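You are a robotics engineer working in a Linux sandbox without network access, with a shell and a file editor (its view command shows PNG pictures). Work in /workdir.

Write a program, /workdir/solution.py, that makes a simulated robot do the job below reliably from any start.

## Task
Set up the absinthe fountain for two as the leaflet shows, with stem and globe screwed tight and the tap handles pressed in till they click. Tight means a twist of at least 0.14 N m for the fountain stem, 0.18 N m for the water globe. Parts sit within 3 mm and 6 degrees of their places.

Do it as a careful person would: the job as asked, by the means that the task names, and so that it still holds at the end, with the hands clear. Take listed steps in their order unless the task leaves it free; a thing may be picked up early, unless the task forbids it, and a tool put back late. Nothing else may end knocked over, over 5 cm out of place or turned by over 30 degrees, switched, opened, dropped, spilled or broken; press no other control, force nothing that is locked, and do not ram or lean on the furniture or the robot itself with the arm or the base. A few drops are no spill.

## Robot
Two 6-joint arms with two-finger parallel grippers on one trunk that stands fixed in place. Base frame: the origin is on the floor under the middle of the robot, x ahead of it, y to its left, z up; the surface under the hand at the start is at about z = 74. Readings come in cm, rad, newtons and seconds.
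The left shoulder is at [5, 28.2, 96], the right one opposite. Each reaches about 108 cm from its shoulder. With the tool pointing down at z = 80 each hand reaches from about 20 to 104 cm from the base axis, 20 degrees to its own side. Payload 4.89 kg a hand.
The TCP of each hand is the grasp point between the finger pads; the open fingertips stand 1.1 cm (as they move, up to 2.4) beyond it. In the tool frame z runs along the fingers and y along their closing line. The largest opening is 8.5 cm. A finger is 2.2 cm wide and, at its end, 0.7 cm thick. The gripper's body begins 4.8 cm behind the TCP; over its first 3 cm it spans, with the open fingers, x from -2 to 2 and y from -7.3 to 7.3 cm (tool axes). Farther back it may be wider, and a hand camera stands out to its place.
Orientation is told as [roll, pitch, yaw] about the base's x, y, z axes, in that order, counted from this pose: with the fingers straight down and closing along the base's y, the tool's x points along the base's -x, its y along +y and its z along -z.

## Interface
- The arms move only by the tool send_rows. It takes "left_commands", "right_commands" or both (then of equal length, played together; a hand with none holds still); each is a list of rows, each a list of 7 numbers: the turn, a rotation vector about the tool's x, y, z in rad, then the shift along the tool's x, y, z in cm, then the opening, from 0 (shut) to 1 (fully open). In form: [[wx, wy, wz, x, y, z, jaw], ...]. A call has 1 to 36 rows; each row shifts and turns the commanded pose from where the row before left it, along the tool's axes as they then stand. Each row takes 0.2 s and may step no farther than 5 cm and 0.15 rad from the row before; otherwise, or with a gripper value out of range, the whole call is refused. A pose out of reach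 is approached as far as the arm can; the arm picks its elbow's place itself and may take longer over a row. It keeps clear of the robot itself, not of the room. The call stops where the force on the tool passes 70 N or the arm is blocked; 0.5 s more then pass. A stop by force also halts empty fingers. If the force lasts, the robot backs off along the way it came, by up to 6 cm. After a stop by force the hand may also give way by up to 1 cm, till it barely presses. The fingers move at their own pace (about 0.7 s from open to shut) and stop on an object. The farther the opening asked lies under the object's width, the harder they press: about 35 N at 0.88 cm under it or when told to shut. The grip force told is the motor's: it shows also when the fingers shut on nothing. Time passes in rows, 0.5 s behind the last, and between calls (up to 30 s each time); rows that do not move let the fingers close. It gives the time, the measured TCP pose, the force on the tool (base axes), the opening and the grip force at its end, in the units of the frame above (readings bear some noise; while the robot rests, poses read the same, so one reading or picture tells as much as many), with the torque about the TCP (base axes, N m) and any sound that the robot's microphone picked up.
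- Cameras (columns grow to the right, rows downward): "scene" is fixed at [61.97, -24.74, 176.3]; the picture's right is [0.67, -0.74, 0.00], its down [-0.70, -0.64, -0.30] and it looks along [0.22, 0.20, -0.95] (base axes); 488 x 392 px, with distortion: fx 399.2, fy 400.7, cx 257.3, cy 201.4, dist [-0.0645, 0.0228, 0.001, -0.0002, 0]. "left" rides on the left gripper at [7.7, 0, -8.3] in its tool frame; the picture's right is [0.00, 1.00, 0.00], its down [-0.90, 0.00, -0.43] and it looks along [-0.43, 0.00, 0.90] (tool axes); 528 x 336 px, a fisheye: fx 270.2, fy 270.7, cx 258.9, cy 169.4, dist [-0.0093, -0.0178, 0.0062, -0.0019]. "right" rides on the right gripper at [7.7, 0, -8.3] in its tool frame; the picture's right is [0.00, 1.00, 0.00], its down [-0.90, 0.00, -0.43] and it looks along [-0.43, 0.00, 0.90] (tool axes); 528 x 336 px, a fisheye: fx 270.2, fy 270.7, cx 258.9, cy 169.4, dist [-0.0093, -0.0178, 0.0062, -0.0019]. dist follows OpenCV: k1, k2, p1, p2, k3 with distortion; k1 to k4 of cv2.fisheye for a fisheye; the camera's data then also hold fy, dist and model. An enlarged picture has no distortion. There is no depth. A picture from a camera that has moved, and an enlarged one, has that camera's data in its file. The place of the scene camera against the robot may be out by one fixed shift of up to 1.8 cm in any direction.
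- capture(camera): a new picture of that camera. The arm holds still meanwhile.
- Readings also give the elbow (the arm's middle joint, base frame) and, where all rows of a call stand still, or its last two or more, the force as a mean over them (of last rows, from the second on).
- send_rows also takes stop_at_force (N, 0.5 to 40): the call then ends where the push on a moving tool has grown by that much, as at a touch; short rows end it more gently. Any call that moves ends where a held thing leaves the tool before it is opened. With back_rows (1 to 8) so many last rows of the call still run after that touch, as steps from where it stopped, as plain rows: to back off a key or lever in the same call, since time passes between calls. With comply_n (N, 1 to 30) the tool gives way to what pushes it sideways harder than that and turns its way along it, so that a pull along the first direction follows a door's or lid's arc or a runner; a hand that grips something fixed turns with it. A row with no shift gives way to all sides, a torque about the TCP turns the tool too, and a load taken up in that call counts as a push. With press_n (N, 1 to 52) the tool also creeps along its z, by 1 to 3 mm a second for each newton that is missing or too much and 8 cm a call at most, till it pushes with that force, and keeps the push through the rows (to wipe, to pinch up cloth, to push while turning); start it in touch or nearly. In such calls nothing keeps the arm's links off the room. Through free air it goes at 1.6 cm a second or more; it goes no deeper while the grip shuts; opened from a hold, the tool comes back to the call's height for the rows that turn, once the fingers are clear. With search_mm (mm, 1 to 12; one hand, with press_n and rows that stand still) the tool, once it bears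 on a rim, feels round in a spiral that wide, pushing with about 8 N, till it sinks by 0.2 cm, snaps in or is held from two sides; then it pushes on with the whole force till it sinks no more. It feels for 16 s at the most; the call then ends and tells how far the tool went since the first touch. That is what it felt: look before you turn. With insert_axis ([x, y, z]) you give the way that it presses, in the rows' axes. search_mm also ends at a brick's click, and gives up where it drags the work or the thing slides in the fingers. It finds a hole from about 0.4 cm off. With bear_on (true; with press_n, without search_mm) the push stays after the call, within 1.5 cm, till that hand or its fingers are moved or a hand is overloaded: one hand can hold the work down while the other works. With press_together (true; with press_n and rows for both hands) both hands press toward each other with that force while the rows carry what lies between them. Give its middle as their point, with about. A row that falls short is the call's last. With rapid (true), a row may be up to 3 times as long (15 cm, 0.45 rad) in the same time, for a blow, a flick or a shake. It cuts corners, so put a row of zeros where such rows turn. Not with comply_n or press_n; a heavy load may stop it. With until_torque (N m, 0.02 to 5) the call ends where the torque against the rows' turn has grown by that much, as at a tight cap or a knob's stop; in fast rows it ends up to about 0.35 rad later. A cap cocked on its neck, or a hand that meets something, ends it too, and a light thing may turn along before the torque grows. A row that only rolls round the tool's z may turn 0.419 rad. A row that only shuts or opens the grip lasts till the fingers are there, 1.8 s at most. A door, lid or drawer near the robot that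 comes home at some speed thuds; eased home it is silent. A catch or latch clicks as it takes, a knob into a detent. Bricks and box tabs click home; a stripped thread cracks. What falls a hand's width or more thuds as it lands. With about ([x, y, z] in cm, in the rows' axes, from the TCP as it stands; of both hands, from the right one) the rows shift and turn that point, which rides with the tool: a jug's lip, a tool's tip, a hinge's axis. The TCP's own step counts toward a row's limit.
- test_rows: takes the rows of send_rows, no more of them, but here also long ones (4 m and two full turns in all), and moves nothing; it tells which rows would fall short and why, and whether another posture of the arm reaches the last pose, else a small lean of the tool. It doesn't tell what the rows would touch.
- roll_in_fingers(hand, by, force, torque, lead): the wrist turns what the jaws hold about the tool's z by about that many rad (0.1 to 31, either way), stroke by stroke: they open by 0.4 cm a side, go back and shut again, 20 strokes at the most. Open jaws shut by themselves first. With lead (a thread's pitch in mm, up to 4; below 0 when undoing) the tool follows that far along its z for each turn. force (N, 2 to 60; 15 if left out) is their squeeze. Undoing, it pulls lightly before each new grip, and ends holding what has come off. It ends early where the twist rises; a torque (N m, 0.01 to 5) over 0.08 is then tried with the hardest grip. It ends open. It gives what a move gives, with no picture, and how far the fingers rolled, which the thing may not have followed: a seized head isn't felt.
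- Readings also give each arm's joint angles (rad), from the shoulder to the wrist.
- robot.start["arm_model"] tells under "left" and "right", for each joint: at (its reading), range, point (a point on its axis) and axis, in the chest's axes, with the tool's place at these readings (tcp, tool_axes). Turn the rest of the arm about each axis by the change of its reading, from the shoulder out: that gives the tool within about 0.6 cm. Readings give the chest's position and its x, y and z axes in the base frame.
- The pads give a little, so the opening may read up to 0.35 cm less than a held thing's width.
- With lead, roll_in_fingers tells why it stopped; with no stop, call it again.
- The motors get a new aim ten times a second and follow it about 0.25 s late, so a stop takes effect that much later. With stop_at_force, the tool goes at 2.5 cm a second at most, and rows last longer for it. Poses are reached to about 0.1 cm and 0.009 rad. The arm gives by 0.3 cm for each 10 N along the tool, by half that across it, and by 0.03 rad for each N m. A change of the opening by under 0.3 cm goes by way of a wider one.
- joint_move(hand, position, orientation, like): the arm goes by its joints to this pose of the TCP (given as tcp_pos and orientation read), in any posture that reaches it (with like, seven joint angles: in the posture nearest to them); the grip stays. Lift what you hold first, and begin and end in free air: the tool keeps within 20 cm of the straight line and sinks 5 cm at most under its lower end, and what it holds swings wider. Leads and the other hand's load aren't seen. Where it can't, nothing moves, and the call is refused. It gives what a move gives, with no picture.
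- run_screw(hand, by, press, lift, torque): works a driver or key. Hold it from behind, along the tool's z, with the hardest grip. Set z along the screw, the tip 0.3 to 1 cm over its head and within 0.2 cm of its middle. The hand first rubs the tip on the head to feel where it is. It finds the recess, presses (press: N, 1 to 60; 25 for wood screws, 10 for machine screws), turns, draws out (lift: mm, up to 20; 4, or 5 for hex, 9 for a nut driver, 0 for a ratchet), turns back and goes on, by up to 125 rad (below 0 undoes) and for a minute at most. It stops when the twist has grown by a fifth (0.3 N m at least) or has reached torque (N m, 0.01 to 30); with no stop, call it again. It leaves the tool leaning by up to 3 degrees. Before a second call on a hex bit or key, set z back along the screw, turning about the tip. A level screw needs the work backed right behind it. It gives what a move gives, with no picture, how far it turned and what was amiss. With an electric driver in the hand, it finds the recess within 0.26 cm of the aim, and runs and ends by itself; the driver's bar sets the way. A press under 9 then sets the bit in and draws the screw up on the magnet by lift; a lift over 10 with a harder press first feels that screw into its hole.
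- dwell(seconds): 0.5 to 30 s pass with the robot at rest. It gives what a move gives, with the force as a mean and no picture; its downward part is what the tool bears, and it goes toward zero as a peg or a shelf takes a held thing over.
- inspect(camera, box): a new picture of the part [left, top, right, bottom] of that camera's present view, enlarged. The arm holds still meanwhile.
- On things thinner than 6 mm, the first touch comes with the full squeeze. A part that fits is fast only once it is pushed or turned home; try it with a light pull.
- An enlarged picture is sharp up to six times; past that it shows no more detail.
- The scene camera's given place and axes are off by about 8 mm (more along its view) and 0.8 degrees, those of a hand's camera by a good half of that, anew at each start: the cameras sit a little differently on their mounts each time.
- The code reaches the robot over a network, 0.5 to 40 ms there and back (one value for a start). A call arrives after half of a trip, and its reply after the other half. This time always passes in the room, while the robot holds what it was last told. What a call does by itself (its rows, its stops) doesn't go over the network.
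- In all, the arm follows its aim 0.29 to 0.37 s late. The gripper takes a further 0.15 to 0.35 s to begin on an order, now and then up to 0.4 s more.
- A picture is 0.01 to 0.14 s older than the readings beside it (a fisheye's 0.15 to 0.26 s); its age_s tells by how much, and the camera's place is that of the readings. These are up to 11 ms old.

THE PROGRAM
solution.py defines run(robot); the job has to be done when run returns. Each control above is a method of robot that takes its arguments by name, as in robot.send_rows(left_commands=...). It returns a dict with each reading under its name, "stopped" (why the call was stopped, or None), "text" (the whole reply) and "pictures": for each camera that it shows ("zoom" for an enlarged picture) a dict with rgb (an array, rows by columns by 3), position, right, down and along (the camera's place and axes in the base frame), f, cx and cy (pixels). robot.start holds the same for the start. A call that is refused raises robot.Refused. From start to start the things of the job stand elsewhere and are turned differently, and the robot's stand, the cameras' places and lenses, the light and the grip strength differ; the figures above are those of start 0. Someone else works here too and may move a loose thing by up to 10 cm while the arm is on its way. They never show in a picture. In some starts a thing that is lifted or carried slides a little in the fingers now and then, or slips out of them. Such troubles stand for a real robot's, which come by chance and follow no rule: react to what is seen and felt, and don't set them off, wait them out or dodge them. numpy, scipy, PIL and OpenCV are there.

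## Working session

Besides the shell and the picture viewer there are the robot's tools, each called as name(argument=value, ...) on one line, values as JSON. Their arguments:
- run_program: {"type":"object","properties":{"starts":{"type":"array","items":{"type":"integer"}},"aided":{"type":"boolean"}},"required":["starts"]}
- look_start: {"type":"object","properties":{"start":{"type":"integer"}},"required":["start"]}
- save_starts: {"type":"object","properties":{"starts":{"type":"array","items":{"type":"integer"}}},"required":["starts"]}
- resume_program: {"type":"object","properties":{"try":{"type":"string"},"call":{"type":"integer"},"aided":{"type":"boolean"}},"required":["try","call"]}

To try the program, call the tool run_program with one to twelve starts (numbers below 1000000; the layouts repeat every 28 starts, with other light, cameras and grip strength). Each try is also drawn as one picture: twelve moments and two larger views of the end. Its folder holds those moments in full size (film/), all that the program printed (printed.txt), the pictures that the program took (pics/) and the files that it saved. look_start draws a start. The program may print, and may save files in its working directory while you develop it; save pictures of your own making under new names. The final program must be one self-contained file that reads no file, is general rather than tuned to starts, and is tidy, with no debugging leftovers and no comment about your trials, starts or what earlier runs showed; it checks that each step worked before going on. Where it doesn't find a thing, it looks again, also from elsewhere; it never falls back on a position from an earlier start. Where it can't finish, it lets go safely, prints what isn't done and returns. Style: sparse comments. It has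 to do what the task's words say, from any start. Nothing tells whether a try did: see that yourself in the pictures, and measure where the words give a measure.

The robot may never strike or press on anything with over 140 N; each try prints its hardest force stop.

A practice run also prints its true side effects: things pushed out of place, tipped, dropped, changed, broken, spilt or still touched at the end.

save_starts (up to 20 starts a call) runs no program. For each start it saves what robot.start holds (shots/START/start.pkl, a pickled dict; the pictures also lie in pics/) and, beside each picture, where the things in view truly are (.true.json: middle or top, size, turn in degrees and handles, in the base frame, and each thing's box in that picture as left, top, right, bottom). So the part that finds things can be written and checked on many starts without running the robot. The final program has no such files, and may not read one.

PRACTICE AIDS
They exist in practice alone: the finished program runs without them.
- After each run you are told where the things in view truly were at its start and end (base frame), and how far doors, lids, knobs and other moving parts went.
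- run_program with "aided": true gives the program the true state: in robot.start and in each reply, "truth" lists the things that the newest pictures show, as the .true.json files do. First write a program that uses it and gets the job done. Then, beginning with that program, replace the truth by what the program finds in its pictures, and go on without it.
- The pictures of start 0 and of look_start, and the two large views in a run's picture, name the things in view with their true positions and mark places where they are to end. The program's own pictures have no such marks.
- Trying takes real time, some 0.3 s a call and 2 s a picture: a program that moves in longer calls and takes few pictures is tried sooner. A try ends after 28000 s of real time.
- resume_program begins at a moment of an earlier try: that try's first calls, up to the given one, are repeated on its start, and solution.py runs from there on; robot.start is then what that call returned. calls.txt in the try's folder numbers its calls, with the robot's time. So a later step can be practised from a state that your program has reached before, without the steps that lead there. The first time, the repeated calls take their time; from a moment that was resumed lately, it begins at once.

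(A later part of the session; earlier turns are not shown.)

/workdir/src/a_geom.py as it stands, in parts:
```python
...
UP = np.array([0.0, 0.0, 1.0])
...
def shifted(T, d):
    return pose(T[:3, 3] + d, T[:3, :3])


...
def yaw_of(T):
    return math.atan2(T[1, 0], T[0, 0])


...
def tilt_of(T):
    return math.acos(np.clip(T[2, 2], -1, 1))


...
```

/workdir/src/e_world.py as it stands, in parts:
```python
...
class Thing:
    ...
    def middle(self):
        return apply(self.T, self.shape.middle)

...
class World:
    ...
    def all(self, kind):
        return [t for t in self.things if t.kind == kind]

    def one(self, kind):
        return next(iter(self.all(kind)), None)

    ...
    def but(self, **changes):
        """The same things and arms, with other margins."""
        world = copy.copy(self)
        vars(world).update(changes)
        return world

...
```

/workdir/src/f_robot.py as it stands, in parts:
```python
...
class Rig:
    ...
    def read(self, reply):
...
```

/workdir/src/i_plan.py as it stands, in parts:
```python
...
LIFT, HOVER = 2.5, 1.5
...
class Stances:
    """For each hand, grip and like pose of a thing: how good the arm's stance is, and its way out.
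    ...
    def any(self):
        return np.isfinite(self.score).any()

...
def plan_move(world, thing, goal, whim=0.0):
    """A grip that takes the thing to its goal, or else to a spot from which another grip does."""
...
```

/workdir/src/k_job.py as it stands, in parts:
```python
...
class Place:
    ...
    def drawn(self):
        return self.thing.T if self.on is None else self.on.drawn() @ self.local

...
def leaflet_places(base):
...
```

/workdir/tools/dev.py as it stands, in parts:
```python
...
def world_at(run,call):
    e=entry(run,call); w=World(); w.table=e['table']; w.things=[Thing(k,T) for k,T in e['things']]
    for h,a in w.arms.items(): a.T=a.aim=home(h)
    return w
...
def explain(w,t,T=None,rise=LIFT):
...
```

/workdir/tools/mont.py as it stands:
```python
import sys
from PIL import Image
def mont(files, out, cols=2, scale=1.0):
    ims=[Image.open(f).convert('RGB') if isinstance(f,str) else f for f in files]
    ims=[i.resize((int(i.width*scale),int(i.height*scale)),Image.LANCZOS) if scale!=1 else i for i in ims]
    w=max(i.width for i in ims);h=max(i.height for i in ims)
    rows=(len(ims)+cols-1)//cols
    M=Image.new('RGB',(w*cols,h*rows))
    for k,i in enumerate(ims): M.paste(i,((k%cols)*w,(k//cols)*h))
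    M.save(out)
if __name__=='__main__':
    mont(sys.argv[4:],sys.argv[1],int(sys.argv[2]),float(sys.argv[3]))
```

```bash
cd /workdir; cat src/h_survey.py src/e_world.py
```

```text
# ---------------------------------------------------------------- looking round

RAISED = TABLE_Z + 1.2
STANDS, ON_STAND = (0, 0, TABLE_Z), (0, 0, RAISED)
# The grid step for a search; the tilts about x and y and heights at which a thing is laid out; those it may fall into.
RESTS = {
    "board": (1, [STANDS], []),
    "drying block": (0.7, [STANDS], []),
    "basket": (0.5, [STANDS], [(82, 0, TABLE_Z), (180, 0, TABLE_Z)]),
    "lid": (0.5, [STANDS], [(127, 0, TABLE_Z)]),
    "stem": (0.5, [ON_STAND, STANDS], [(90, 0, TABLE_Z)]),
    "glass": (0.5, [STANDS], [(88, 0, TABLE_Z)]),
    "spoon": (0.6, [ON_STAND], [STANDS]),
    "spoon rest": (0.7, [STANDS], []),
    "bar": (0.5, [STANDS], [(90, 0, TABLE_Z), (180, 0, TABLE_Z)]),
    "globe": (1, [STANDS, ON_STAND, (54, 0, TABLE_Z), (71, 0, TABLE_Z)], []),
    "sugar": (0.4, [STANDS], []),
    "handle": (0.4, [STANDS], [(106, 0, TABLE_Z), (0, 68, TABLE_Z)]),
}
PAIRS = ("glass", "spoon", "sugar", "handle")
FURNITURE = ("board", "drying block", "spoon rest")


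def home(hand):
    return pose((41, 23.5 * side_of(hand), 124), tool_axes(-0.42 * side_of(hand), 0.45))


def go_home(rig, hands=HANDS):
    away = [hand for hand in hands if norm(rig.arms[hand].T[:3, 3] - home(hand)[:3, 3]) > 1]
    away.sort(key=lambda hand: rig.arms[hand].T[0, 3])
    for hand in [hand for hand in away if not rig.reach(hand, home(hand), rig.world)]:
        rig.travel(hand, home(hand))
    for arm in (rig.arms[hand] for hand in hands):
        if arm.opening < FULL_OPENING:
            rig.jaws(arm.hand, FULL_OPENING)


def vantage(rig, world, hand, target, ranges, dip, eyes=(), skip=()):
    """Takes a hand to where its camera looks down at a point by about dip, and from another side than the eyes."""
    poses, q = world.viewpoints(hand, target, ranges, skip, range(-8, 90, 12))
    sight = target - (poses @ MOUNT)[:, :3, 3]
    far = np.linalg.norm(sight, axis=1)
    cost = far / 30 + 2 * np.abs(sight[:, 2] / far + math.sin(dip)) + 0.3 * np.abs(q - rig.arms[hand].joints()).max(1)
    if len(eyes) and len(poses):
        cost -= 2.5 * np.linalg.norm(np.cross(unit(sight)[:, None], unit(target - eyes)), axis=-1).min(1)
    return any(rig.reach(hand, poses[k], world.but(arms_apart=1.5)) for k in np.argsort(cost)[:12:3])


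def freedom_of(thing):
    return LYING if thing.lies() else FLAT


def on_floors(world, cells):
    """The cells, each raised to the plate or board that it lies over."""
    for floor in (thing for thing in world.things if thing.kind in FLOORS):
        plate = floor.shape.solids[0]
        over = polygon_distance(apply(inv(floor.T), cells), plate.corners) < 0
        cells = cells + np.outer(over, plate.z1 * UP)
    return cells


def find(world, views, kind, step, rests, count, centre=None, reach=0.0, yaws=None):
    """Likely things of a kind with how well they match, the best first."""
    shape, cells, rough = SHAPES[kind], table_cells(world, step, centre, reach), []
    views = [view.without(world.things) for view in views]
    for x, y, z in rests:
        spots = on_floors(world, cells) if centre is not None and z == TABLE_Z else cells
        rough += candidates(world, views, kind, resting(shape, (rad(x), rad(y), 0), z), spots, step, count, yaws)
    found = []
    for score, T in sorted(rough, key=lambda c: -c[0])[:count + len(rests) - 1]:
        thing = Thing(kind, T)
        found.append((0.65 * fit(world, views, thing, freedom_of(thing), 0.6 * step) + 0.35 * score, thing))
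    return sorted(found, key=lambda f: -f[0])


def sweep(rig, x, y):
    """Both hands go to mirrored places high over the table and take a picture."""
    rig.follow({hand: between(arm.aim, pose((x, y * side_of(hand), 111), TOOL_DOWN), 3.5, 0.1)
                for hand, arm in rig.arms.items()}, still=3)
    return [rig.capture(hand) for hand in HANDS]


def lay_out(rig, views):
    """Finds the table, the leaflet and the base."""
    world = rig.world
    world.things, world.table = [], find_table(views + [rig.capture("scene")])
    if world.table is None:
        return False
    yaws = yaw_of(world.table) + np.radians(np.arange(-125, -54, 5))
    for kind, step, turns in (("leaflet", 2, yaws), ("base", 1.2, None)):
        world.things += [thing for score, thing in find(world, views, kind, step, [STANDS], 2, yaws=turns)[:1]
                         if score > FAINT]
    return len(world.things) == 2


def calibrate_on_base(rig, views):
    """Both cameras look at the base from several sides. Returns their wide pictures."""
    world, base = rig.world.but(floor=TABLE_Z + 20), rig.world.one("base")
    calibrate(world, views, [base], 0.8)
    wide, close = [], []
    for hand in HANDS:
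        poses, q = world.viewpoints(hand, base.middle(), (30, 35, 40), [base], rolls=(-50, 0, 50))
        order = np.argsort(np.abs(q - rig.arms[hand].joints()).max(1))
        order = order[np.abs(q[order, 5]) < 2]
        poses, q = poses[order], q[order]
        if not len(poses):
            raise Trouble(f"the {hand} hand cannot get near the base")
        for n, k in enumerate(sorted(spread(poses[:, :3, :3].reshape(-1, 9), 4), key=lambda k: q[k, 5])):
            if rig.reach(hand, poses[k], world):
                close.append(rig.zoom(hand, base.skin()))
                if n in (0, 3):
                    wide.append(rig.capture(hand))
        if not rig.reach(hand, home(hand), world):
            raise Trouble(f"there is no free way for the {hand} arm")
    for view in views:
        view.layers.clear()
    calibrate(world, views + wide + close, [base], 0.6)
    return wide


def list_parts(world, views):
    table = Thing("table", world.table)
    if fit(world, views, table, FLAT, 2.0) > FAINT:
        world.table = table.T
    for kind, (step, rests, _) in RESTS.items():
        wanted, doubtful = 2 if kind in PAIRS else 1, []
        for score, thing in find(world, views, kind, step, rests, wanted + 2):
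            alone = all(twin.distance(thing.skin(), 0.3).min() > 0.25 for twin in world.all(kind))
            if alone and score < CLEAR:
                doubtful.append(thing.middle())
            elif alone and len(world.all(kind)) < wanted:
                world.things.append(thing)
        if kind not in FURNITURE:
            world.missing += [(kind, hint) for hint in [*doubtful, None, None][:wanted - len(world.all(kind))]]


def survey(rig):
    world = rig.world
    rig.follow({hand: between(arm.aim, pose((*arm.T[:2, 3], 111), TOOL_DOWN), 3, 0.1)
                for hand, arm in rig.arms.items()}, still=0)
    views = sweep(rig, 64, 15) + sweep(rig, 84, 24) + sweep(rig, 44, 22)
    if not lay_out(rig, views):
        views += sweep(rig, 54, 30) + sweep(rig, 74, 14) + sweep(rig, 44, 26)
        if not lay_out(rig, views):
            raise Trouble("the table with the base and the leaflet was not found")
    list_parts(world, views + calibrate_on_base(rig, views))


def views_of(rig, world, target, ranges, dip, count, shoot):
    """Pictures of a point from several sides, by the nearer hand first."""
    views = []
    for hand in sorted(HANDS, key=lambda hand: norm(arm_foot(hand) - target)):
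        if len(views) < count:
            for _ in range(2):
                if vantage(rig, world, hand, target, ranges, dip, np.array([view.T[:3, 3] for view in views])):
                    views.append(shoot(hand))
            rig.reach(hand, home(hand), world)
    return views


def guesses(world, views, kind, centre):
    """How a stray thing may stand, lie or lean near a point: lists of guesses, one for each likely place."""
    step, rests, fallen = RESTS[kind]
    found = find(world, views, kind, step, rests + fallen, 3, centre, 24)
    if found and found[0][0] < 0.4:
        views = [view.without(world.things) for view in views]
        found += [leaning(world, views, thing) for _, thing in found]
    things = [thing for _, thing in sorted(found, key=lambda f: -f[0])]
    while things:
        near = [t for t in things if norm(t.middle() - things[0].middle()) < t.shape.radius / 2 + 1]
        things = [t for t in things if t not in near]
        yield near[:5]


def overlap(thing, others):
    """How deep a thing reaches into the table or into the others."""
    skin = thing.skin()
    return -min(skin[:, 2].min() - TABLE_Z, *[t.distance(skin, 0.1).min() for t in others], 0)


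def matches(world, views, guess):
    """The guess fitted to close pictures, as resting and as leaning on something, with the shares."""
    resting_thing, leaning_thing = copy.copy(guess), copy.copy(guess)
    return [(measure(world, views, resting_thing, freedom_of(guess)), resting_thing),
            (fit(world, views, leaning_thing, LEANING, 0.4) - 0.05, leaning_thing)]


def confirm(rig, world, things):
    """Looks closely at the place of some guesses; returns the one that is borne out, if any."""
    skin = np.vstack([thing.skin() for thing in things])
    views = views_of(rig, world, things[0].middle(), (24, 32, 42), 0.8, 2, lambda hand: rig.zoom(hand, skin))
    if not views:
        return None
    if things[0].kind == "bar":
        things = things + [Thing("bar", turned(t.T, math.pi * t.T[:3, 0], t.middle())) for t in things[:2]]
    found = [match for guess in things for match in matches(world, views, guess)]
    share, thing = max(found, key=lambda f: f[0])
    if 0.15 < share < 0.42:
        found += matches(world, views, leaning(world, [view.without(world.things) for view in views], thing)[1])
    fixed = [t for t in world.things if t.placed or t.kind not in RESTS]
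    found = [(share - 0.1 * (overlap(thing, world.things) > 0.4), thing) for share, thing in found
             if overlap(thing, fixed) < 0.4]
    return max([(CLEAR, None), *found], key=lambda f: f[0])[1]


def search(rig, kind, last):
    """Looks for a thing round where it was last seen, then all over the table."""
    world = rig.world.but(floor=TABLE_Z + SHAPES[kind].box[1, 2] + 1.5)
    areas = list(apply(world.table, [(x, y, 0) for x in (-17, 17) for y in (0, 32, -32)]))
    groups = [areas] if last is None else [[vec(*last[:2], TABLE_Z)], sorted(areas, key=lambda area: norm(area - last))]
    for dip, centre in (look for group in groups for look in itertools.product((1.2, 0.8), group)):
        views = views_of(rig, world, centre, (34, 42, 54), dip, 4, rig.capture)
        for things in itertools.islice(guesses(world, views, kind, centre), 3) if views else ():
            thing = confirm(rig, world, things)
            if thing is not None:
                return thing
    raise Missing(f"the {kind} was not found")


def carry_along(world, before):
    """The parts on the base have moved as it has."""
    base = world.one("base")
    for thing in world.standing():
        if thing.placed:
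            thing.T = base.T @ inv(before) @ thing.T


def check_base(rig, wide):
    """Follows the base where the work, or somebody else, has shifted it."""
    world, base = rig.world, rig.world.one("base")
    views, before = [rig.zoom(hand, base.skin()) for hand in HANDS], base.T
    level = base.T = pose((*before[:2, 3], TABLE_Z), rot_z(yaw_of(before)))
    share = measure(world, views, base, FLAT, widest=0.5)
    if share < 1.5 * FAINT:
        others = world.but(things=[t for t in world.things if t is not base and not t.placed])
        for _, found in find(others, wide, "base", 1.2, [STANDS], 2, base.middle(), 14):
            better = fit(others, views, found, FLAT, 0.5)
            if better > share:
                share, base.T = better, found.T
    if np.abs(base.skin() - apply(level, base.shape.skin)).max() < 0.2:
        base.T = level
    carry_along(world, before)


def is_gone(thing, views):
    """Whether the bare table shows through the place where the thing is taken to be."""
    core = thing.shape.core
    probes = apply(thing.T, core) if core else thing.skin()[spread(thing.skin(), 12)]
    return covered(views, probes, 0.8 if core else 0.3).mean() < 0.35


# ---------------------------------------------------------------- the room, and ways through it

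TABLE_SIZE = vec(70, 106)
ROOMY = 2.5
# The room that a grip needs, and the least that will do where no grip has that.
MARGINS = (0.4, 0.05)


class Thing:
    def __init__(self, kind, T):
        self.kind, self.shape, self.T = kind, SHAPES[kind], T
        self.placed = False

    def middle(self):
        return apply(self.T, self.shape.middle)

    def lies(self):
        return tilt_of(self.T) > 0.3

    def skin(self):
        return apply(self.T, self.shape.skin)

    def distance(self, P, limit):
        return self.shape.distance((P - self.T[:3, 3]) @ self.T[:3, :3], limit)


class Arm:
    """aim: the commanded pose; load: the held thing; grip: its pose in the tool frame; plan: how it was taken;
    swing: how far it may have pivoted between the pads."""

    def __init__(self, hand):
        self.hand, self.mount = hand, MOUNT
        self.T = self.aim = self.force = self.torque = self.load = self.grip = self.plan = None
        self.opening = self.width = FULL_OPENING
        self.swing, self.filled = 0.0, (None, None, None)

    def gape(self):
        return self.opening if self.load is None else self.width

    def carried(self):
        """Points on the load, in the tool frame."""
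        if self.load is None:
            return None
        grips = [turned(self.grip, (0, a, 0), self.pinch()) for a in {-self.swing, 0, self.swing}]
        return np.vstack([apply(grip, self.load.shape.skin) for grip in grips])

    def pinch(self):
        return apply(self.grip, self.plan.hold.point)

    def joints(self):
        return joints_for(self.hand, self.T)[0]

    def bulk(self):
        """Centres and radii of balls round the whole arm."""
        if self.filled[0] is not self.T:
            balls = vec((0, 0, -12, 7), (6, 0, -10, 4), (0, 4, -5, 4), (0, -4, -5, 4), (0, 3, 0, 3), (0, -3, 0, 3))
            arm = arm_at(self.hand, self.joints()[None])[1][0]
            self.filled = self.T, np.vstack([arm, apply(self.T, balls[:, :3])]), np.r_[ARM_RADII, balls[:, 3]]
        return self.filled[1:]

    def parts(self):
        return [*np.column_stack(self.bulk())[:len(ARM_RADII), None], *gripper_parts(self.T, self.width)]


class World:
    """The table's frame has x toward its back wall and y toward its side wall."""

    def __init__(self):
        self.things, self.missing, self.table = [], [], None
        self.floor, self.arms_apart, self.margin, self.seed = TABLE_Z, 1.5, MARGINS[0], 0
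        self.arms = {hand: Arm(hand) for hand in HANDS}

    def all(self, kind):
        return [t for t in self.things if t.kind == kind]

    def one(self, kind):
        return next(iter(self.all(kind)), None)

    def copy(self):
        world = copy.copy(self)
        world.things = [copy.copy(thing) for thing in self.things]
        return world

    def but(self, **changes):
        """The same things and arms, with other margins."""
        world = copy.copy(self)
        vars(world).update(changes)
        return world

    def standing(self):
        return [t for t in self.things if all(t is not arm.load for arm in self.arms.values())]

    def from_rim(self, P):
        """How far points lie inside the table's edge."""
        Q = apply(inv(self.table), P)[..., :2]
        return np.minimum((TABLE_SIZE / 2 - np.abs(Q)).min(-1), (Q.sum(-1) + TABLE_SIZE.sum() / 2 - 7) / 1.41)

    def distance(self, P, limit, things=None, floor=True):
        """How far points are from the things and the table; exact only within each point's limit."""
        d = P[:, 2] - self.floor if floor else np.full(len(P), np.inf)
        low, high = P.T.copy() - limit, P.T.copy() + limit
        for thing in self.standing() if things is None else things:
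            middle, half = thing.middle(), np.abs(thing.T[:3, :3]) @ (thing.shape.box[1] - thing.shape.middle) + 0.2
            near = np.flatnonzero(((low < (middle + half)[:, None]) & (high > (middle - half)[:, None])).all(0))
            if len(near):
                d[near] = np.minimum(d[near], thing.distance(P[near], limit[near]))
        return d

    def touching(self, thing):
        """The thing and those it stands on or against."""
        skin = thing.skin()
        return [thing] + [t for t in self.standing() if t is not thing and t.distance(skin, 0.4).min() < 0.4]

    def slack(self, hand, q, opening, skip=(), load=None, near=None):
        """Room left round arm, gripper and load (points in the tool frame), up to ROOMY, for each posture.
        The pads need no room to speak of from the table and the near things."""
        T, arm = arm_at(hand, q)
        balls = gripper_balls(opening)
        grip = balls[:, :3] @ T[:, :3, :3].transpose(0, 2, 1) + T[:, None, :3, 3]
        P = np.concatenate([grip, arm], 1)
        radii = np.r_[balls[:, 3] + np.where(np.arange(len(balls)) < PAD_BALLS, 0.05, 0.2), ARM_RADII + 1]
        limit = np.tile(radii + ROOMY, len(q))
        far = [t for t in self.standing() if t not in skip and t not in (near or ())]
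        room = (self.distance(P.reshape(-1, 3), limit, far, near is None).reshape(len(q), -1) - radii).min(1)
        if near is not None:
            d = self.distance(P.reshape(-1, 3), limit, [t for t in near if t not in skip]).reshape(len(q), -1) - radii
            room = np.minimum(room, np.minimum(20 * d[:, :PAD_BALLS].min(1), 2 * d[:, PAD_BALLS:].min(1)))
        own = np.linalg.norm(arm[:, :7, None] - grip[:, None, -8:], axis=-1) - balls[-8:, 3]
        room = np.minimum(room, own.min((1, 2)) - 4)
        if load is not None:
            Q = load @ T[:, :3, :3].transpose(0, 2, 1) + T[:, None, :3, 3]
            d = self.distance(Q.reshape(-1, 3), np.full(Q.size // 3, ROOMY), far)
            room = np.minimum(room, d.reshape(len(q), -1).min(1) - 0.1)
            P, radii = np.concatenate([P, Q[:, ::8]], 1), np.r_[radii, np.ones(Q[:, ::8].shape[1])]
        P, radii = P[:, PAD_BALLS - 1:], radii[PAD_BALLS - 1:]
        for normal, wall in zip(self.table[:3, :2].T, TABLE_SIZE / 2 + [1.5, 0]):
            room = np.minimum(room, 2.5 * (wall + normal @ self.table[:3, 3] - P @ normal - radii).min(1))
        centres, sizes = self.arms[other(hand)].bulk()
        apart = (distance.cdist(centres, P.reshape(-1, 3)) - sizes[:, None]).min(0).reshape(len(q), -1) - radii
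        return np.minimum(np.minimum(room, apart.min(1) - self.arms_apart), ROOMY)

    def in_sight(self, hand, eyes, target, skip):
        """Whether no thing, nor the other arm, stands between the eyes and a point."""
        P = (target + (eyes - target)[:, None] * np.linspace(0.08, 0.9, 24)[:, None]).reshape(-1, 3)
        d = self.distance(P, np.ones(len(P)), [t for t in self.standing() if t not in skip], floor=False)
        balls = np.vstack(self.arms[other(hand)].parts()[:len(ARM_RADII)] + self.arms[other(hand)].parts()[-8:])
        d = np.minimum(d, (distance.cdist(P, balls[:, :3]) - balls[:, 3]).min(1))
        return d.reshape(len(eyes), -1).min(1) > 0.5

    def viewpoints(self, hand, target, ranges, skip=(), pitches=range(-20, 65, 12), rolls=(0,)):
        """Free tool poses from which the hand's camera sees a point clear of the fingers."""
        arm = self.arms[hand]
        sight = rot([0, -0.52, 0]) @ UP
        poses = np.array([pose(target - R @ (MOUNT[:3, 3] + far * sight), R) for far in ranges for pitch in pitches
                          for azimuth in range(-180, 180, 15) for roll in rolls
                          for R in [tool_axes(rad(azimuth), rad(pitch), rad(roll))]])
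        q = joints_for(hand, poses)
        keep = joint_room(q) > 0.15
        if keep.any():
            keep[keep] = self.slack(hand, q[keep], arm.gape(), load=arm.carried()) > ROOMY - 0.5
        if keep.any():
            keep[keep] = self.in_sight(hand, (poses[keep] @ MOUNT)[:, :3, 3], target, skip)
        return poses[keep], q[keep]

    def route(self, hand, start, goal, opening, load=None, skip=()):
        """Postures from one tool pose to another, joined by free straight moves of the joints."""
        ends = [start, goal]
        poses = list(ends)
        for T in ends:
            back = -unit(T[:3, 2] * [1, 1, 0] + [1e-3, 0, 0])
            poses += [shifted(T, up * UP + out * back) for up, out in
                      ((4, 0), (9, 0), (16, 0), (28, 0), (0, 6), (0, 13), (4, 7), (10, 12), (20, 14), (32, 20), (4, 24))]
            poses += [shifted(T, 5 * UP + 9 * side * np.cross(back, UP)) for side in (1, -1)]
        rng = np.random.default_rng(self.seed)
        for _ in range(70):
            bearing = rng.uniform(-1.1, 0.3) * side_of(hand)
            p = arm_foot(hand) + rng.uniform(45, 90) * heading(bearing) + rng.uniform(2, 34) * UP
            poses.append(pose(p, tool_axes(bearing + rng.normal(0, 0.7), rng.uniform(0, 1.1), rng.normal(0, 0.7))))
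        q = joints_for(hand, np.array(poses))
        if np.isnan(q[:2]).any():
            return None
        q = q[np.r_[True, True, joint_room(q[2:]) > 0.05]]
        room = self.slack(hand, q, opening, skip, load)
        T = arm_at(hand, q)[0]

        def wanted(T):
            ramps = [room[k] + 0.25 * np.linalg.norm(T[:, :3, 3] - ends[k][:3, 3], axis=1) - 0.25 for k in (0, 1)]
            return np.minimum(np.minimum(*ramps), ROOMY - 0.5)

        keep = room >= wanted(T)
        q, T = q[keep], T[keep]
        cost = distance.cdist(T[:, :3, 3], T[:, :3, 3]) + 22 * distance.cdist(q, q) + 12
        free = set()
        for _ in range(250):
            before = csgraph.dijkstra(cost, indices=0, return_predecessors=True)[1]
            if before[1] < 0:
                return None
            path = [1]
            while path[0]:
                path.insert(0, before[path[0]])
            for a, b in zip(path, path[1:]):
                if (a, b) not in free:
                    way = np.linspace(q[a], q[b], max(4, int(cost[a, b] / 2.2)))
                    if (self.slack(hand, way, opening, skip, load) < wanted(arm_at(hand, way)[0])).any():
                        cost[a, b] = cost[b, a] = 0
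                        break
                    free.add((a, b))
            else:
                return q[path]
        return None
```

```bash
cd /workdir; cat tools/dev.py; cat tools/fake.py; ls runs; ls runs/017_start6
```

```text
import pickle,sys,glob,json
from PIL import Image,ImageDraw
sys.path.insert(0,'/workdir/tools')
from mont import mont
for _f in sorted(glob.glob('/workdir/src/*.py')): exec(compile(open(_f).read(),_f,'exec'))
np.set_printoptions(precision=3,suppress=True,linewidth=160)
def loadlog(run):
    L=pickle.load(open(f'/workdir/runs/{run}/log.pkl','rb'))
    return [View(e['pic'],e['cam'],e['tool']) for e in L]
def rectify(v,origin,ex,ey,xr,yr,res,grid=1.0):
    xs=np.arange(xr[0],xr[1],res); ys=np.arange(yr[1],yr[0],-res)
    P=np.array(origin)+xs[None,:,None]*np.array(ex)+ys[:,None,None]*np.array(ey)
    uv=v.project(P).astype(np.float32)
    im=Image.fromarray(cv2.remap(v.rgb,uv[...,0],uv[...,1],cv2.INTER_CUBIC))
    d=ImageDraw.Draw(im,'RGBA')
    if grid:
        for x in np.arange(math.ceil(xr[0]/grid)*grid,xr[1],grid):
            px=(x-xr[0])/res; d.line([px,0,px,im.height],fill=(255,0,255,70)); d.text((px+2,2),f'{x:g}',fill=(255,0,0))
        for y in np.arange(math.ceil(yr[0]/grid)*grid,yr[1],grid):
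            py=(yr[1]-y)/res; d.line([0,py,im.width,py],fill=(255,0,255,70)); d.text((2,py-10),f'{y:g}',fill=(255,0,0))
    return im
def side(v,foot,xr,yr,res,grid=0.5):
    d=np.array(foot)-v.T[:3,3]; d[2]=0; d=unit(d)
    return rectify(v,foot,np.cross(d,UP),UP,xr,yr,res,grid)
import time
KIND={'fountain base':'base','fountain stem':'stem','tap crossbar':'bar','tap handle':'handle','water globe':'globe','ice basket':'basket','fountain lid':'lid','absinthe glass':'glass','slotted spoon':'spoon','sugar cube':'sugar','peg board':'board','drying block':'drying block','spoon rest':'spoon rest','leaflet':'leaflet'}
def overlay(world,v,things=None,scale=1,flip=True,crop=None):
    im=Image.fromarray(v.rgb).resize((int(v.size[0]*scale),int(v.size[1]*scale)),Image.BICUBIC); d=ImageDraw.Draw(im)
    for t in (world.things if things is None else things):
        P,_=outline(world,v,t)
        for u in (v.project(apply(t.T,P))+0.5)*scale: d.rectangle([u[0]-.5,u[1]-.5,u[0]+.5,u[1]+.5],fill=(255,0,255))
    if crop is not None:
        uv=(v.project(apply(crop.T,crop.shape.skin))+.5)*scale; c=(uv.min(0)+uv.max(0))/2; h=0.62*np.ptp(uv,axis=0).max()
        im=im.crop([*(c-h),*(c+h)]).resize((400,400),Image.BICUBIC)
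    return im.rotate(180) if flip and v.T[2,1]>0 else im
def err(s,t):
    from truth import things
    c=[u for u in things(s) if KIND[u['name']]==t.kind]
    if not c: return None
    u=min(c,key=lambda u:norm(u['centre']-t.middle()))
    dy=math.degrees(wrap(yaw_of(t.T)-rad(u['yaw']),2*math.pi/t.shape.turns)) if t.shape.turns else 0
    return np.r_[t.middle()-u['centre'],dy]
def loadpk(run):
    V=[]
    with open(glob.glob(f'/workdir/runs/{run}/log.pk')[0],'rb') as f:
        while True:
            try: e=pickle.load(f)
            except EOFError: break
            v=View(e['pic'],e['cam'],e['tool']); v.opening,v.others,v.T,v.e=e['opening'],[np.r_[o[0],o[1]][None] if isinstance(o,tuple) else o for o in e['others']],e['T'],e; V.append(v)
    return V
def world_of(v):
    w=World(); w.table=v.e['table']; w.things=[Thing(k,T) for k,T in v.e['things']]; return w
def plain(v,tag=''):
    im=Image.fromarray(v.rgb); im=im.rotate(180) if v.T[2,1]>0 else im
    ImageDraw.Draw(im).text((3,3),str(tag),fill=(255,0,255)); return im
def entry(run,call):
    with open(f'/workdir/runs/{run}/log.pk','rb') as f:
        while True:
            e=pickle.load(f)
            if e['call']>=call: return e
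def world_at(run,call):
    e=entry(run,call); w=World(); w.table=e['table']; w.things=[Thing(k,T) for k,T in e['things']]
    for h,a in w.arms.items(): a.T=a.aim=home(h)
    return w
def why(w,hand,T,opening,near,skip=()):
    q=joints_for(hand,T); Tt,arm=arm_at(hand,q); b=gripper_balls(opening)
    P=np.vstack([apply(T,b[:,:3]),arm[0]]); r=np.r_[b[:,3]+np.where(np.arange(len(b))<PAD_BALLS,.05,.2),ARM_RADII+1]; out=[]
    for t in w.things:
        if t in skip: continue
        d=t.distance(P,r+3)-r
        if t in near: d=d*np.where(np.arange(len(d))<PAD_BALLS,20,2)
        out.append((round(float(d.min()),1),t.kind,int(d.argmin())))
    d=(P[:,2]-74-r)*np.where(np.arange(len(r))<PAD_BALLS,20,2); out.append((round(float(d.min()),1),'table',int(d.argmin())))
    out.append((round(float(w.slack(hand,q,opening,skip,near=near)[0]),1),'~all',-1))
    return min(out)
def explain(w,t,T=None,rise=LIFT):
    T=t.T if T is None else T; S=Stances(w,t,T,rise); old,t.T=t.T,T; near=w.touching(t); print(t.kind,t.middle().round(1),'axis',T[:3,2].round(2),'ok',np.isfinite(S.score).sum((1,2)))
    for hand in HANDS:
        line=''
        for gi,(hold,G,_) in enumerate(S.grips):
            q=joints_for(hand,S.tools[gi]); ks=np.flatnonzero(joint_room(q)>0.12)
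            if len(ks): r=max((why(w,hand,S.tools[gi,j],hold.open,near),j) for j in ks); line+=f" {math.degrees(math.acos(-G[2,2])):.0f}{'f' if G[2,0]>1e-3 else ''}:{r[0][1]}{r[0][2]}={r[0][0]}"
        print('  ',hand,line)
    t.T=old; return S
def pics(run,idx):
    out={}
    with open(f'/workdir/runs/{run}/log.pk','rb') as f:
        for i in range(max(idx)+1):
            e=pickle.load(f)
            if i in idx:
                v=View(e['pic'],e['cam'],e['tool']); v.opening,v.others,v.T,v.e=e['opening'],e['others'],e['T'],e; out[i]=v
    return [out[i] for i in idx]
def sheet(ims,cols,out):
    w,h=max(i.width for i in ims),max(i.height for i in ims); im=Image.new('RGB',(w*cols,h*math.ceil(len(ims)/cols)))
    for k,i in enumerate(ims): im.paste(i,((k%cols)*w,(k//cols)*h))
    im.save(f'/workdir/view/{out}.png')
"""Offline check of the job's logic: kinematic robot, oracle vision. usage: fake.py [-v] [-d] starts..."""
exec(open('/workdir/tools/pl1.py').read().split("if __name__")[0])
import traceback,os
WORLDS=pickle.load(open('/workdir/tools/worlds.pk','rb'))
def truth_world(n):
    w=World(); w.table=WORLDS[n][0]; w.things=[Thing(k,T) for k,T in WORLDS[n][1]]
    for h,a in w.arms.items(): a.T=a.aim=home(h)
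    return w
VERB='-v' in sys.argv; DIST='-d' in sys.argv
class Fake:
    class Refused(Exception): pass
    def __init__(s,n):
        s.w=truth_world(n); s.start=pickle.load(open(f'/workdir/shots/{n}/start.pkl','rb')); s.rng=np.random.default_rng(n); s.t=0; s.calls=0; s.pics=0
        s.places=leaflet_places(s.w.one('base')); s.hold={h:None for h in HANDS}; s.cmd={h:home(h) for h in HANDS}; s.F={h:0 for h in HANDS}; s.tq={h:0 for h in HANDS}
        for t in s.w.things: t.turn=0; t.clicked=False; t.rest=t.T.copy()
        s.start={**s.start,**s.reply(None,'')}; s.hits=set(); s.slips=set()
    def reply(s,stopped,text):
        r=dict(stopped=stopped,text=text,time=s.t)
        for h,a in s.w.arms.items():
            r[h+'_tcp_pos']=a.T[:3,3].tolist(); r[h+'_orientation']=Rotation.from_matrix(a.T[:3,:3]@TOOL_DOWN.T).as_euler('xyz').tolist()
            r[h+'_ft_force']=[0,0,s.F[h]]; r[h+'_ft_torque']=[0,0,s.tq[h]]; r[h+'_gripper_width']=a.width
        return r
    def seat(s,t):
        for p in s.places:
            if p.kind==t.kind and norm((t.middle()-apply(p.drawn(),t.shape.middle))[:2])<0.35:
                z=p.drawn()[2,3]
                if t.kind in TWIST: z+=max(0,0.5-LEAD*t.turn)
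                if t.kind=='handle' and not t.clicked: z+=0.3
                return z-t.T[2,3],p
        if norm((t.middle()-apply(t.rest,t.shape.middle))[:2])<0.4: return t.rest[2,3]-t.T[2,3],None
        return TABLE_Z-t.skin()[:,2].min(),None
    def grab(s,h,jaw):
        a=s.w.arms[h]
        if s.hold[h] is not None:
            if jaw>a.width: t=s.hold[h]; t.T=shifted(t.T,s.seat(t)[0]*UP); s.hold[h]=a.load=None; a.width=jaw; s.F[h]=s.tq[h]=0; s.cmd[h]=a.T
            return
        if jaw<a.width-0.01:
            tip=fingertip(max(jaw,0.1)); G=np.mgrid[-1.1:1.1:9j,-a.width/2:a.width/2:0.04,tip-3.75:tip:31j].reshape(3,-1).T
            for t in s.w.things:
                if norm(t.middle()-a.T[:3,3])<t.shape.radius+4:
                    y=G[t.distance(apply(a.T,G),0.1)<0.02,1]
                    if len(y) and np.ptp(y)>jaw:
                        s.hold[h]=a.load=t; a.width=np.ptp(y); a.grip=shifted(inv(a.T)@t.T,vec(0,-(y.min()+y.max())/2,0)); return
        a.width=jaw
    def send_rows(s,left_commands=None,right_commands=None,stop_at_force=None,until_torque=None):
        s.calls+=1; stopped=None; text=''; C={h:c for h,c in (('left',left_commands),('right',right_commands)) if c}
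        n=len(next(iter(C.values()))); assert 1<=n<=36 and all(len(c)==n for c in C.values()); assert stop_at_force is None or .5<=stop_at_force<=40
        for k in range(n):
            s.t+=0.2
            for h,c in C.items():
                r=vec(*c[k]); a=s.w.arms[h]; assert np.isfinite(r).all() and 0<=r[6]<=1
                if norm(r[:3])>0.15 or norm(r[3:6])>5: print('  REFUSED',norm(r[:3]),norm(r[3:6])); raise s.Refused('row too long')
                before=s.cmd[h]; T=s.cmd[h]=before@pose(r[3:6],rot(r[:3])); t=s.hold[h]; q=joints_for(h,T)
                if joint_room(q)[0]<0: print('  OUT OF REACH',h,T[:3,3],q); s.cmd[h]=before; stopped='blocked'; break
                a.T=T
                if t is not None:
                    t.T=T@a.grip; deep,p=s.seat(t); s.F[h]=0
                    if p and t.kind in TWIST and deep>-0.3:
                        t.turn+=yaw_of(before@inv(T)); s.tq[h]=max(0,t.turn-0.5/LEAD)*0.65; deep=s.seat(t)[0]
                        if until_torque and s.tq[h]>until_torque+0.05: stopped='torque'
                    if deep>0:
                        a.T=shifted(T,deep*UP); t.T=a.T@a.grip; s.F[h]=deep/0.025
                        if stop_at_force and s.F[h]>stop_at_force: stopped='force'; s.F[h]=0
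                        if t.kind=='handle' and p and s.F[h]>3 and not t.clicked: t.clicked=True; text='heard: snap'
                    if DIST and t not in s.slips and not p and -deep>2 and s.rng.random()<0.02:
                        s.slips.add(t); s.hold[h]=a.load=None; a.width=r[6]*8.5; stopped='left the tool'
                        rests=RESTS[t.kind][2]+RESTS[t.kind][1][-1:]; tx,ty,z=rests[s.rng.integers(len(rests))]; z=74
                        s.drop(t,pose(R=rot_z(s.rng.uniform(0,6.3)))@resting(t.shape,(rad(tx),rad(ty),0),z),'slip')
                s.grab(h,r[6]*8.5)
                if norm(r[:6])>0:
                    B=gripper_balls(a.width); P=np.vstack([apply(a.T,B[:,:3]),arm_at(h,q)[1][0]]); rr=np.r_[B[:,3],ARM_RADII]
                    for u in s.w.things:
                        if u is not s.hold[h] and (h,u) not in s.hits and (d:=(u.distance(P,rr)-rr).min())<-0.05: s.hits.add((h,u)); print('  HIT',h,u.kind,round(d,2),'call',s.calls,TAG[0])
                    if (P[:,2]-rr).min()<73.97: print('  HIT table',TAG[0])
            if stopped: break
        if stopped:
            for h in C: s.cmd[h]=s.w.arms[h].T
        s.t+=0.5+(0.7 if n==1 else 0)
        return s.reply(stopped,text)
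    def drop(s,t,T0,why):
        for r in np.r_[np.full(30,10),np.full(100,30)]:
            c=t.middle()*[1,1,0]+s.rng.uniform(3,r)*heading(s.rng.uniform(0,6.3)); T=shifted(T0,c); P=apply(T,t.shape.skin)
            if s.w.from_rim(P).min()>2 and s.w.distance(P,np.full(len(P),3.),[u for u in s.w.things if u is not t],False).min()>2: t.T=t.rest=T; print('  *',why,t.kind,c[:2].round(),f'tilt {math.degrees(tilt_of(T)):.0f}'); return
    def capture(s,camera): s.pics+=1; return dict(pictures={camera:s.start['pictures'][camera].copy()})
    def inspect(s,camera,box): s.pics+=1; return dict(pictures={'zoom':s.start['pictures'][camera].copy()})
TAG=['']
def fit(world,views,thing,freedom,widest,frame=None):
    c=[u for u in R.w.things if u.kind==thing.kind]; u=min(c,key=lambda u:norm(u.middle()-thing.middle()))
    if norm(u.middle()-thing.middle())>0.7 or abs(tilt_of(u.T)-tilt_of(thing.T))>0.3: return 0.1
    thing.T=aligned(u.T,thing.T,u.shape); return 0.55
def find(world,views,kind,step,rests,count,centre=None,reach=0.,yaws=None):
    return [(0.5,Thing(kind,u.T)) for u in R.w.all(kind) if norm((u.middle()-centre)[:2])<reach and all(norm(u.middle()-t.middle())>1 for t in world.all(kind))]
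def leaning(world,views,guess): return 0.0,guess
def is_gone(thing,views): return min(norm(u.middle()-thing.middle()) for u in R.w.all(thing.kind))>3
_arc=free_arc
def free_arc(*a):
    r=_arc(*a); LINE.append(f'a{math.degrees(r):.0f}'); return r
def survey(rig):
    rig.world.table=R.w.table
    for k in RESTS:
        while k not in FURNITURE and len(R.w.all(k))<(2 if k in PAIRS else 1):
            t=Thing(k,pose((70,0,74))); t.turn=0; t.clicked=False; R.w.things.append(t); R.drop(t,resting(t.shape),'added')
    rig.world.things=[Thing(t.kind,t.T) for t in R.w.things]
_take=take
def take(rig,p):
    G=inv(p.grip); k=p.thing.kind
    LINE.append(f"{k[:3]}:{p.hand[0].upper()}{math.degrees(math.acos(-G[2,2])):.0f}{'f' if G[2,0]>1e-3 else ''}"+('rough' if p.hold.rough else f'h{n}' if (n:=(HOLDS[k]+FALLEN_HOLDS.get(k,[])).index(p.hold)) else '')+('' if p.final else '>'))
    u=min(R.w.all(k),key=lambda u:norm(u.middle()-p.thing.middle()))
    if DIST and R.rng.random()<0.15 and not p.thing.placed: R.drop(u,shifted(resting(u.shape,rotvec(u.T[:3,:3])),0*UP),'moved')
    return _take(rig,p)
def traced(name):
    f=globals()[name]
    def g(*a,**k):
        TAG[0]=name; t0=time.process_time(); r=f(*a,**k); CPU[name]+=time.process_time()-t0
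        if VERB: print('   ',name,f'{R.t:.0f}s cpu {time.process_time()-t0:.1f}',r if name=='vantage' else '')
        if name=='vantage' and not r: LINE.append('(blind)')
        return r
    globals()[name]=g
for _n in ('take','put','set_down','screw','press','vantage','let_go','search','trapped_parts','plan_move','go_home'): traced(_n)
for n in [int(a) for a in sys.argv[1:] if a[0]!='-']:
    R=Fake(n); LINE=[]; CPU=collections.Counter(); t0=time.process_time(); print(f'== {n}',flush=True)
    try: run(R)
    except Exception: traceback.print_exc()
    off=[p.kind for p in R.places if min(norm(t.middle()-apply(p.drawn(),t.shape.middle)) for t in R.w.all(p.kind))>0.3]
    print(' ',' '.join(LINE)); print(f'  sim {R.t:.0f}s calls {R.calls} pics {R.pics} cpu {time.process_time()-t0:.0f}s',{k:round(v) for k,v in CPU.items() if v>5},'OFF' if off else 'OK',off or '',flush=True)
002_start0
003_start0
004_start0
005_start0
006_start0
007_start10
007_start11
007_start17
007_start4
008_start0
009_start0
009_start8
010_start1
010_start10
010_start11
010_start14
010_start17
010_start2
010_start3
010_start4
010_start6
010_start8
011_start14
011_start3
011_start7
012_start0
012_start10
012_start11
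012_start17
012_start4
012_start6
013_start0
013_start10
013_start17
013_start4
014_start1
014_start2
014_start3
014_start5
014_start7
015_start12
015_start8
016_start13
016_start14
016_start15
016_start16
016_start18
016_start9
017_start1
017_start11
017_start19
017_start2
017_start6
017_start8
calls.txt
dbg.txt
film
film.png
log.pk
pics
printed.txt
solution.py
```

```bash
cd /workdir; ls runs/017_start6; cat runs/017_start6/printed.txt | cut -c1-200 | head -150; cat /tmp/show.sh
```

```text
calls.txt
dbg.txt
film
film.png
log.pk
pics
printed.txt
solution.py
At the stem: the stem has been shifted
At the stem: the stem was not between the fingers as planned
At the stem: the stem is no longer at its place
At the stem: the sugar was not between the fingers as planned
At the sugar: the sugar slipped out of the fingers
time cap; undone ['sugar', 'sugar']
The fountain is set up.
#!/bin/bash
# show.sh RUN_startN from to [f]
D=/workdir/runs/$1/dbg.txt
(if [ -z "$4" ]; then grep -v "\] fit " $D; else cat $D; fi) | awk -v a=$2 -v b=$3 '{n=substr($1,2)+0; if(n>=a&&n<=b) print}' | sed 's/stopped in row/S/; s/ (\(left\|right\) hand)://; s/the force on the tool changed by as much as was asked.*heard/.. heard/; s/the force on the tool changed.*//; s/the commanded pose.*heard/.. heard/; s/the commanded pose.*//; s/{.stop_at_force.: \([0-9.]*\)}/f\1/; s/{.until_torque.: \([0-9.]*\)}/t\1/; s/, / /g; s/  */ /g' | cut -c1-${W:-170}
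```

```bash
cd /workdir; export OMP_NUM_THREADS=1; cat > /tmp/s6.py <<'E'
exec(open('/workdir/tools/dev.py').read())
w=world_at('017_start6',818)
for t in w.things: print(t.kind,t.middle().round(1),round(math.degrees(yaw_of(t.T))),round(math.degrees(tilt_of(t.T))))
places=leaflet_places(w.one('base'))
for p in places[-2:]:
    print('goal',p.drawn()[:3,3])
for s in w.all('sugar'):
    explain(w,s)
    for p in places[-2:]:
        explain(w,s,shifted(p.drawn(),0.08*UP),HOVER)
E
timeout 300 python /tmp/s6.py
```

```text
leaflet [118.9  -7.   87.3] -86 0
base [95.1  4.4 76.6] 76 0
board [86.7 33.7 75.1] 178 0
drying block [68.7 31.  75. ] 90 0
basket [ 95.    4.2 107.7] 76 0
lid [ 95.    4.1 111. ] 76 0
glass [97.5 13.7 81.1] -56 0
glass [92.9 -5.1 81.2] 16 0
spoon [95.4 -5.7 86.5] -14 0
spoon [100.1  13.1  86.4] -14 0
spoon rest [ 72.4 -26.2  74.6] 82 0
bar [95.   4.2 94.1] 77 0
globe [ 95.    4.1 102. ] 76 0
sugar [ 71.7 -38.   74.8] 26 0
handle [96.5 10.4 95.5] 77 0
handle [93.6 -2.1 95.5] 77 0
stem [95.1  4.2 87.1] 76 0
sugar [77.  21.1 74.8] 0 0
goal [97.489 13.781 86.62 ]
goal [92.731 -5.026 86.62 ]
sugar [ 71.7 -38.   74.8] axis [-0.  0.  1.] ok [ 5 52]
   left  38:~all-1=2.5 38f:~all-1=2.5 46:spoon rest66=2.1 46f:~all-1=2.5 54:table66=-0.1 54f:spoon rest70=1.2 62:table83=-5.3 70:table83=-13.6 78:table83=-21.8
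   right  0:~all-1=2.5 0:~all-1=2.5 12:~all-1=2.5 12f:~all-1=2.5 22:~all-1=2.5 22f:~all-1=2.5 30:~all-1=2.5 30f:~all-1=2.5 38:~all-1=2.5 38f:~all-1=2.5 46:~all-1=2.5 46f:~all-1=2.5 54:table66=-0.1 54f:~all-1=2.5 62:table66=-4.0 62f:table70=1.0 70:table66=-8.0 70f:table70=-2.4 78:table83=-21.1 78f:table70=-5.9 86f:table70=-9.4
sugar [97.5 13.8 87.5] axis [0. 0. 1.] ok [4 0]
   left  12:bar60=-1.1 22:bar54=-0.6 30:bar54=-0.5 38:bar54=-0.1 46:bar52=0.4 54:bar52=1.0 62:bar52=1.5 70:bar52=2.0 78:spoon51=0.8 86:table83=-4.3
   right 
sugar [92.7 -5.  87.5] axis [0. 0. 1.] ok [ 4 15]
   left  22:bar40=-0.4 30:bar38=-0.2 38:bar38=0.1 46:bar38=0.6 54:bar38=1.1 62:bar38=1.7 70:spoon51=1.9 78:spoon51=0.7 86:table83=-4.3
   right  12:bar42=-1.0 12f:bar57=-1.0 22:bar60=0.6 22f:bar55=-0.4 30:bar50=1.0 30f:bar37=1.0 38:bar50=1.2 38f:bar37=1.2 46:bar50=1.5 46f:bar37=1.5 54:bar50=2.0 54f:bar37=2.0 62:bar50=2.4 62f:bar37=2.4 70:~all-1=2.5 70f:~all-1=2.5 78:spoon51=0.7 86:table83=-4.3
sugar [77.  21.1 74.8] axis [-0. -0.  1.] ok [36 23]
   left  0:~all-1=2.5 0:~all-1=2.5 12:~all-1=2.5 12f:~all-1=2.5 22:~all-1=2.5 22f:~all-1=2.5 30:~all-1=2.5 30f:~all-1=2.5 38:~all-1=2.5 38f:~all-1=2.5 46:~all-1=2.5 46f:~all-1=2.5 54:table66=0.0 54f:~all-1=1.2 62:table66=-4.0 62f:~all-1=-0.0 70:table66=-8.0 70f:table70=-2.4 78:table66=-11.9 78f:table70=-5.9 86:table83=-29.6
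   right  12:~all-1=2.5 12f:~all-1=2.5 22:~all-1=2.5 22f:~all-1=2.5 30:~all-1=2.5 30f:~all-1=2.5 38:~all-1=2.5 38f:~all-1=2.5 46:~all-1=2.5 46f:~all-1=2.5 54:table66=0.0 54f:~all-1=2.5 62:table66=-4.0 62f:table70=1.1 70:table66=-8.0 70f:table83=-7.1 78:table83=-21.4
sugar [97.5 13.8 87.5] axis [0. 0. 1.] ok [4 0]
   left  12:bar60=-1.1 22:bar54=-0.6 30:bar54=-0.5 38:bar54=-0.1 46:bar52=0.4 54:bar52=1.0 62:bar52=1.5 70:bar52=2.0 78:spoon51=0.8 86:table83=-4.3
   right 
sugar [92.7 -5.  87.5] axis [0. 0. 1.] ok [ 4 15]
   left  22:bar40=-0.4 30:bar38=-0.2 38:bar38=0.1 46:bar38=0.6 54:bar38=1.1 62:bar38=1.7 70:spoon51=1.9 78:spoon51=0.7 86:table83=-4.3
   right  12:bar42=-1.0 12f:bar57=-1.0 22:bar60=0.6 22f:bar55=-0.4 30:bar50=1.0 30f:bar37=1.0 38:bar50=1.2 38f:bar37=1.2 46:bar50=1.5 46f:bar37=1.5 54:bar50=2.0 54f:bar37=2.0 62:bar50=2.4 62f:bar37=2.4 70:~all-1=2.5 70f:~all-1=2.5 78:spoon51=0.7 86:table83=-4.3
```

```bash
cd /workdir; export OMP_NUM_THREADS=1; cat > /tmp/s6.py <<'E'
exec(open('/workdir/tools/dev.py').read())
w=world_at('017_start6',818)
places=leaflet_places(w.one('base'))
for t in w.things:
    if t.middle()[2]>79 and t.kind!='leaflet': t.placed=True
goal=places[-2].drawn()
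for m in (0.4,0.05):
  for s in w.all('sugar'):
    ww=w.but(margin=m)
    start=Stances(ww,s,s.T,LIFT); end=Stances(ww,s,shifted(goal,0.08*UP),HOVER)
    def nm(g):
        G=start.grips[g][1]; return f"{math.degrees(math.acos(-G[2,2])):.0f}{'f' if G[2,0]>1e-3 else ''}"
    print(m,s.middle().round(1))
    for h in (0,1):
        print('  start',h,[nm(g) for g in range(len(start.grips)) if np.isfinite(start.score[h,g]).any()])
        print('  end',h,[nm(g) for g in range(len(start.grips)) if np.isfinite(end.score[h,g]).any()])
    p=plan_move(ww,s,goal); print(p and (p.hand,p.final,p.goal[:3,3]))
E
timeout 300 python /tmp/s6.py; grep -n "plan\|take" runs/017_start6/dbg.txt | cut -c1-170 | head -60
```

```text
0.4 [ 71.7 -38.   74.8]
  start 0 ['38', '38f', '46', '46f', '54f']
  end 0 ['54', '62', '70', '78']
  start 1 ['0', '0', '12', '12f', '22', '22f', '30', '30f', '38', '38f', '46', '46f', '54f', '62f']
  end 1 []
None
0.4 [77.  21.1 74.8]
  start 0 ['0', '0', '12', '12f', '22', '22f', '30', '30f', '38', '38f', '46', '46f', '54f']
  end 0 ['54', '62', '70', '78']
  start 1 ['12', '12f', '22', '22f', '30', '30f', '38', '38f', '46', '46f', '54f', '62f']
  end 1 []
None
0.05 [ 71.7 -38.   74.8]
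  start 0 ['38', '38f', '46', '46f', '54f']
  end 0 ['54', '62', '70', '78']
  start 1 ['0', '0', '12', '12f', '22', '22f', '30', '30f', '38', '38f', '46', '46f', '54f', '62f']
  end 1 []
None
0.05 [77.  21.1 74.8]
  start 0 ['0', '0', '12', '12f', '22', '22f', '30', '30f', '38', '38f', '46', '46f', '54f']
  end 0 ['54', '62', '70', '78']
  start 1 ['12', '12f', '22', '22f', '30', '30f', '38', '38f', '46', '46f', '54f', '62f']
  end 1 []
None
161:[98 236s] TROUBLE stem the stem was not between the fingers as planned
374:[212 548s] TROUBLE stem the sugar was not between the fingers as planned
```

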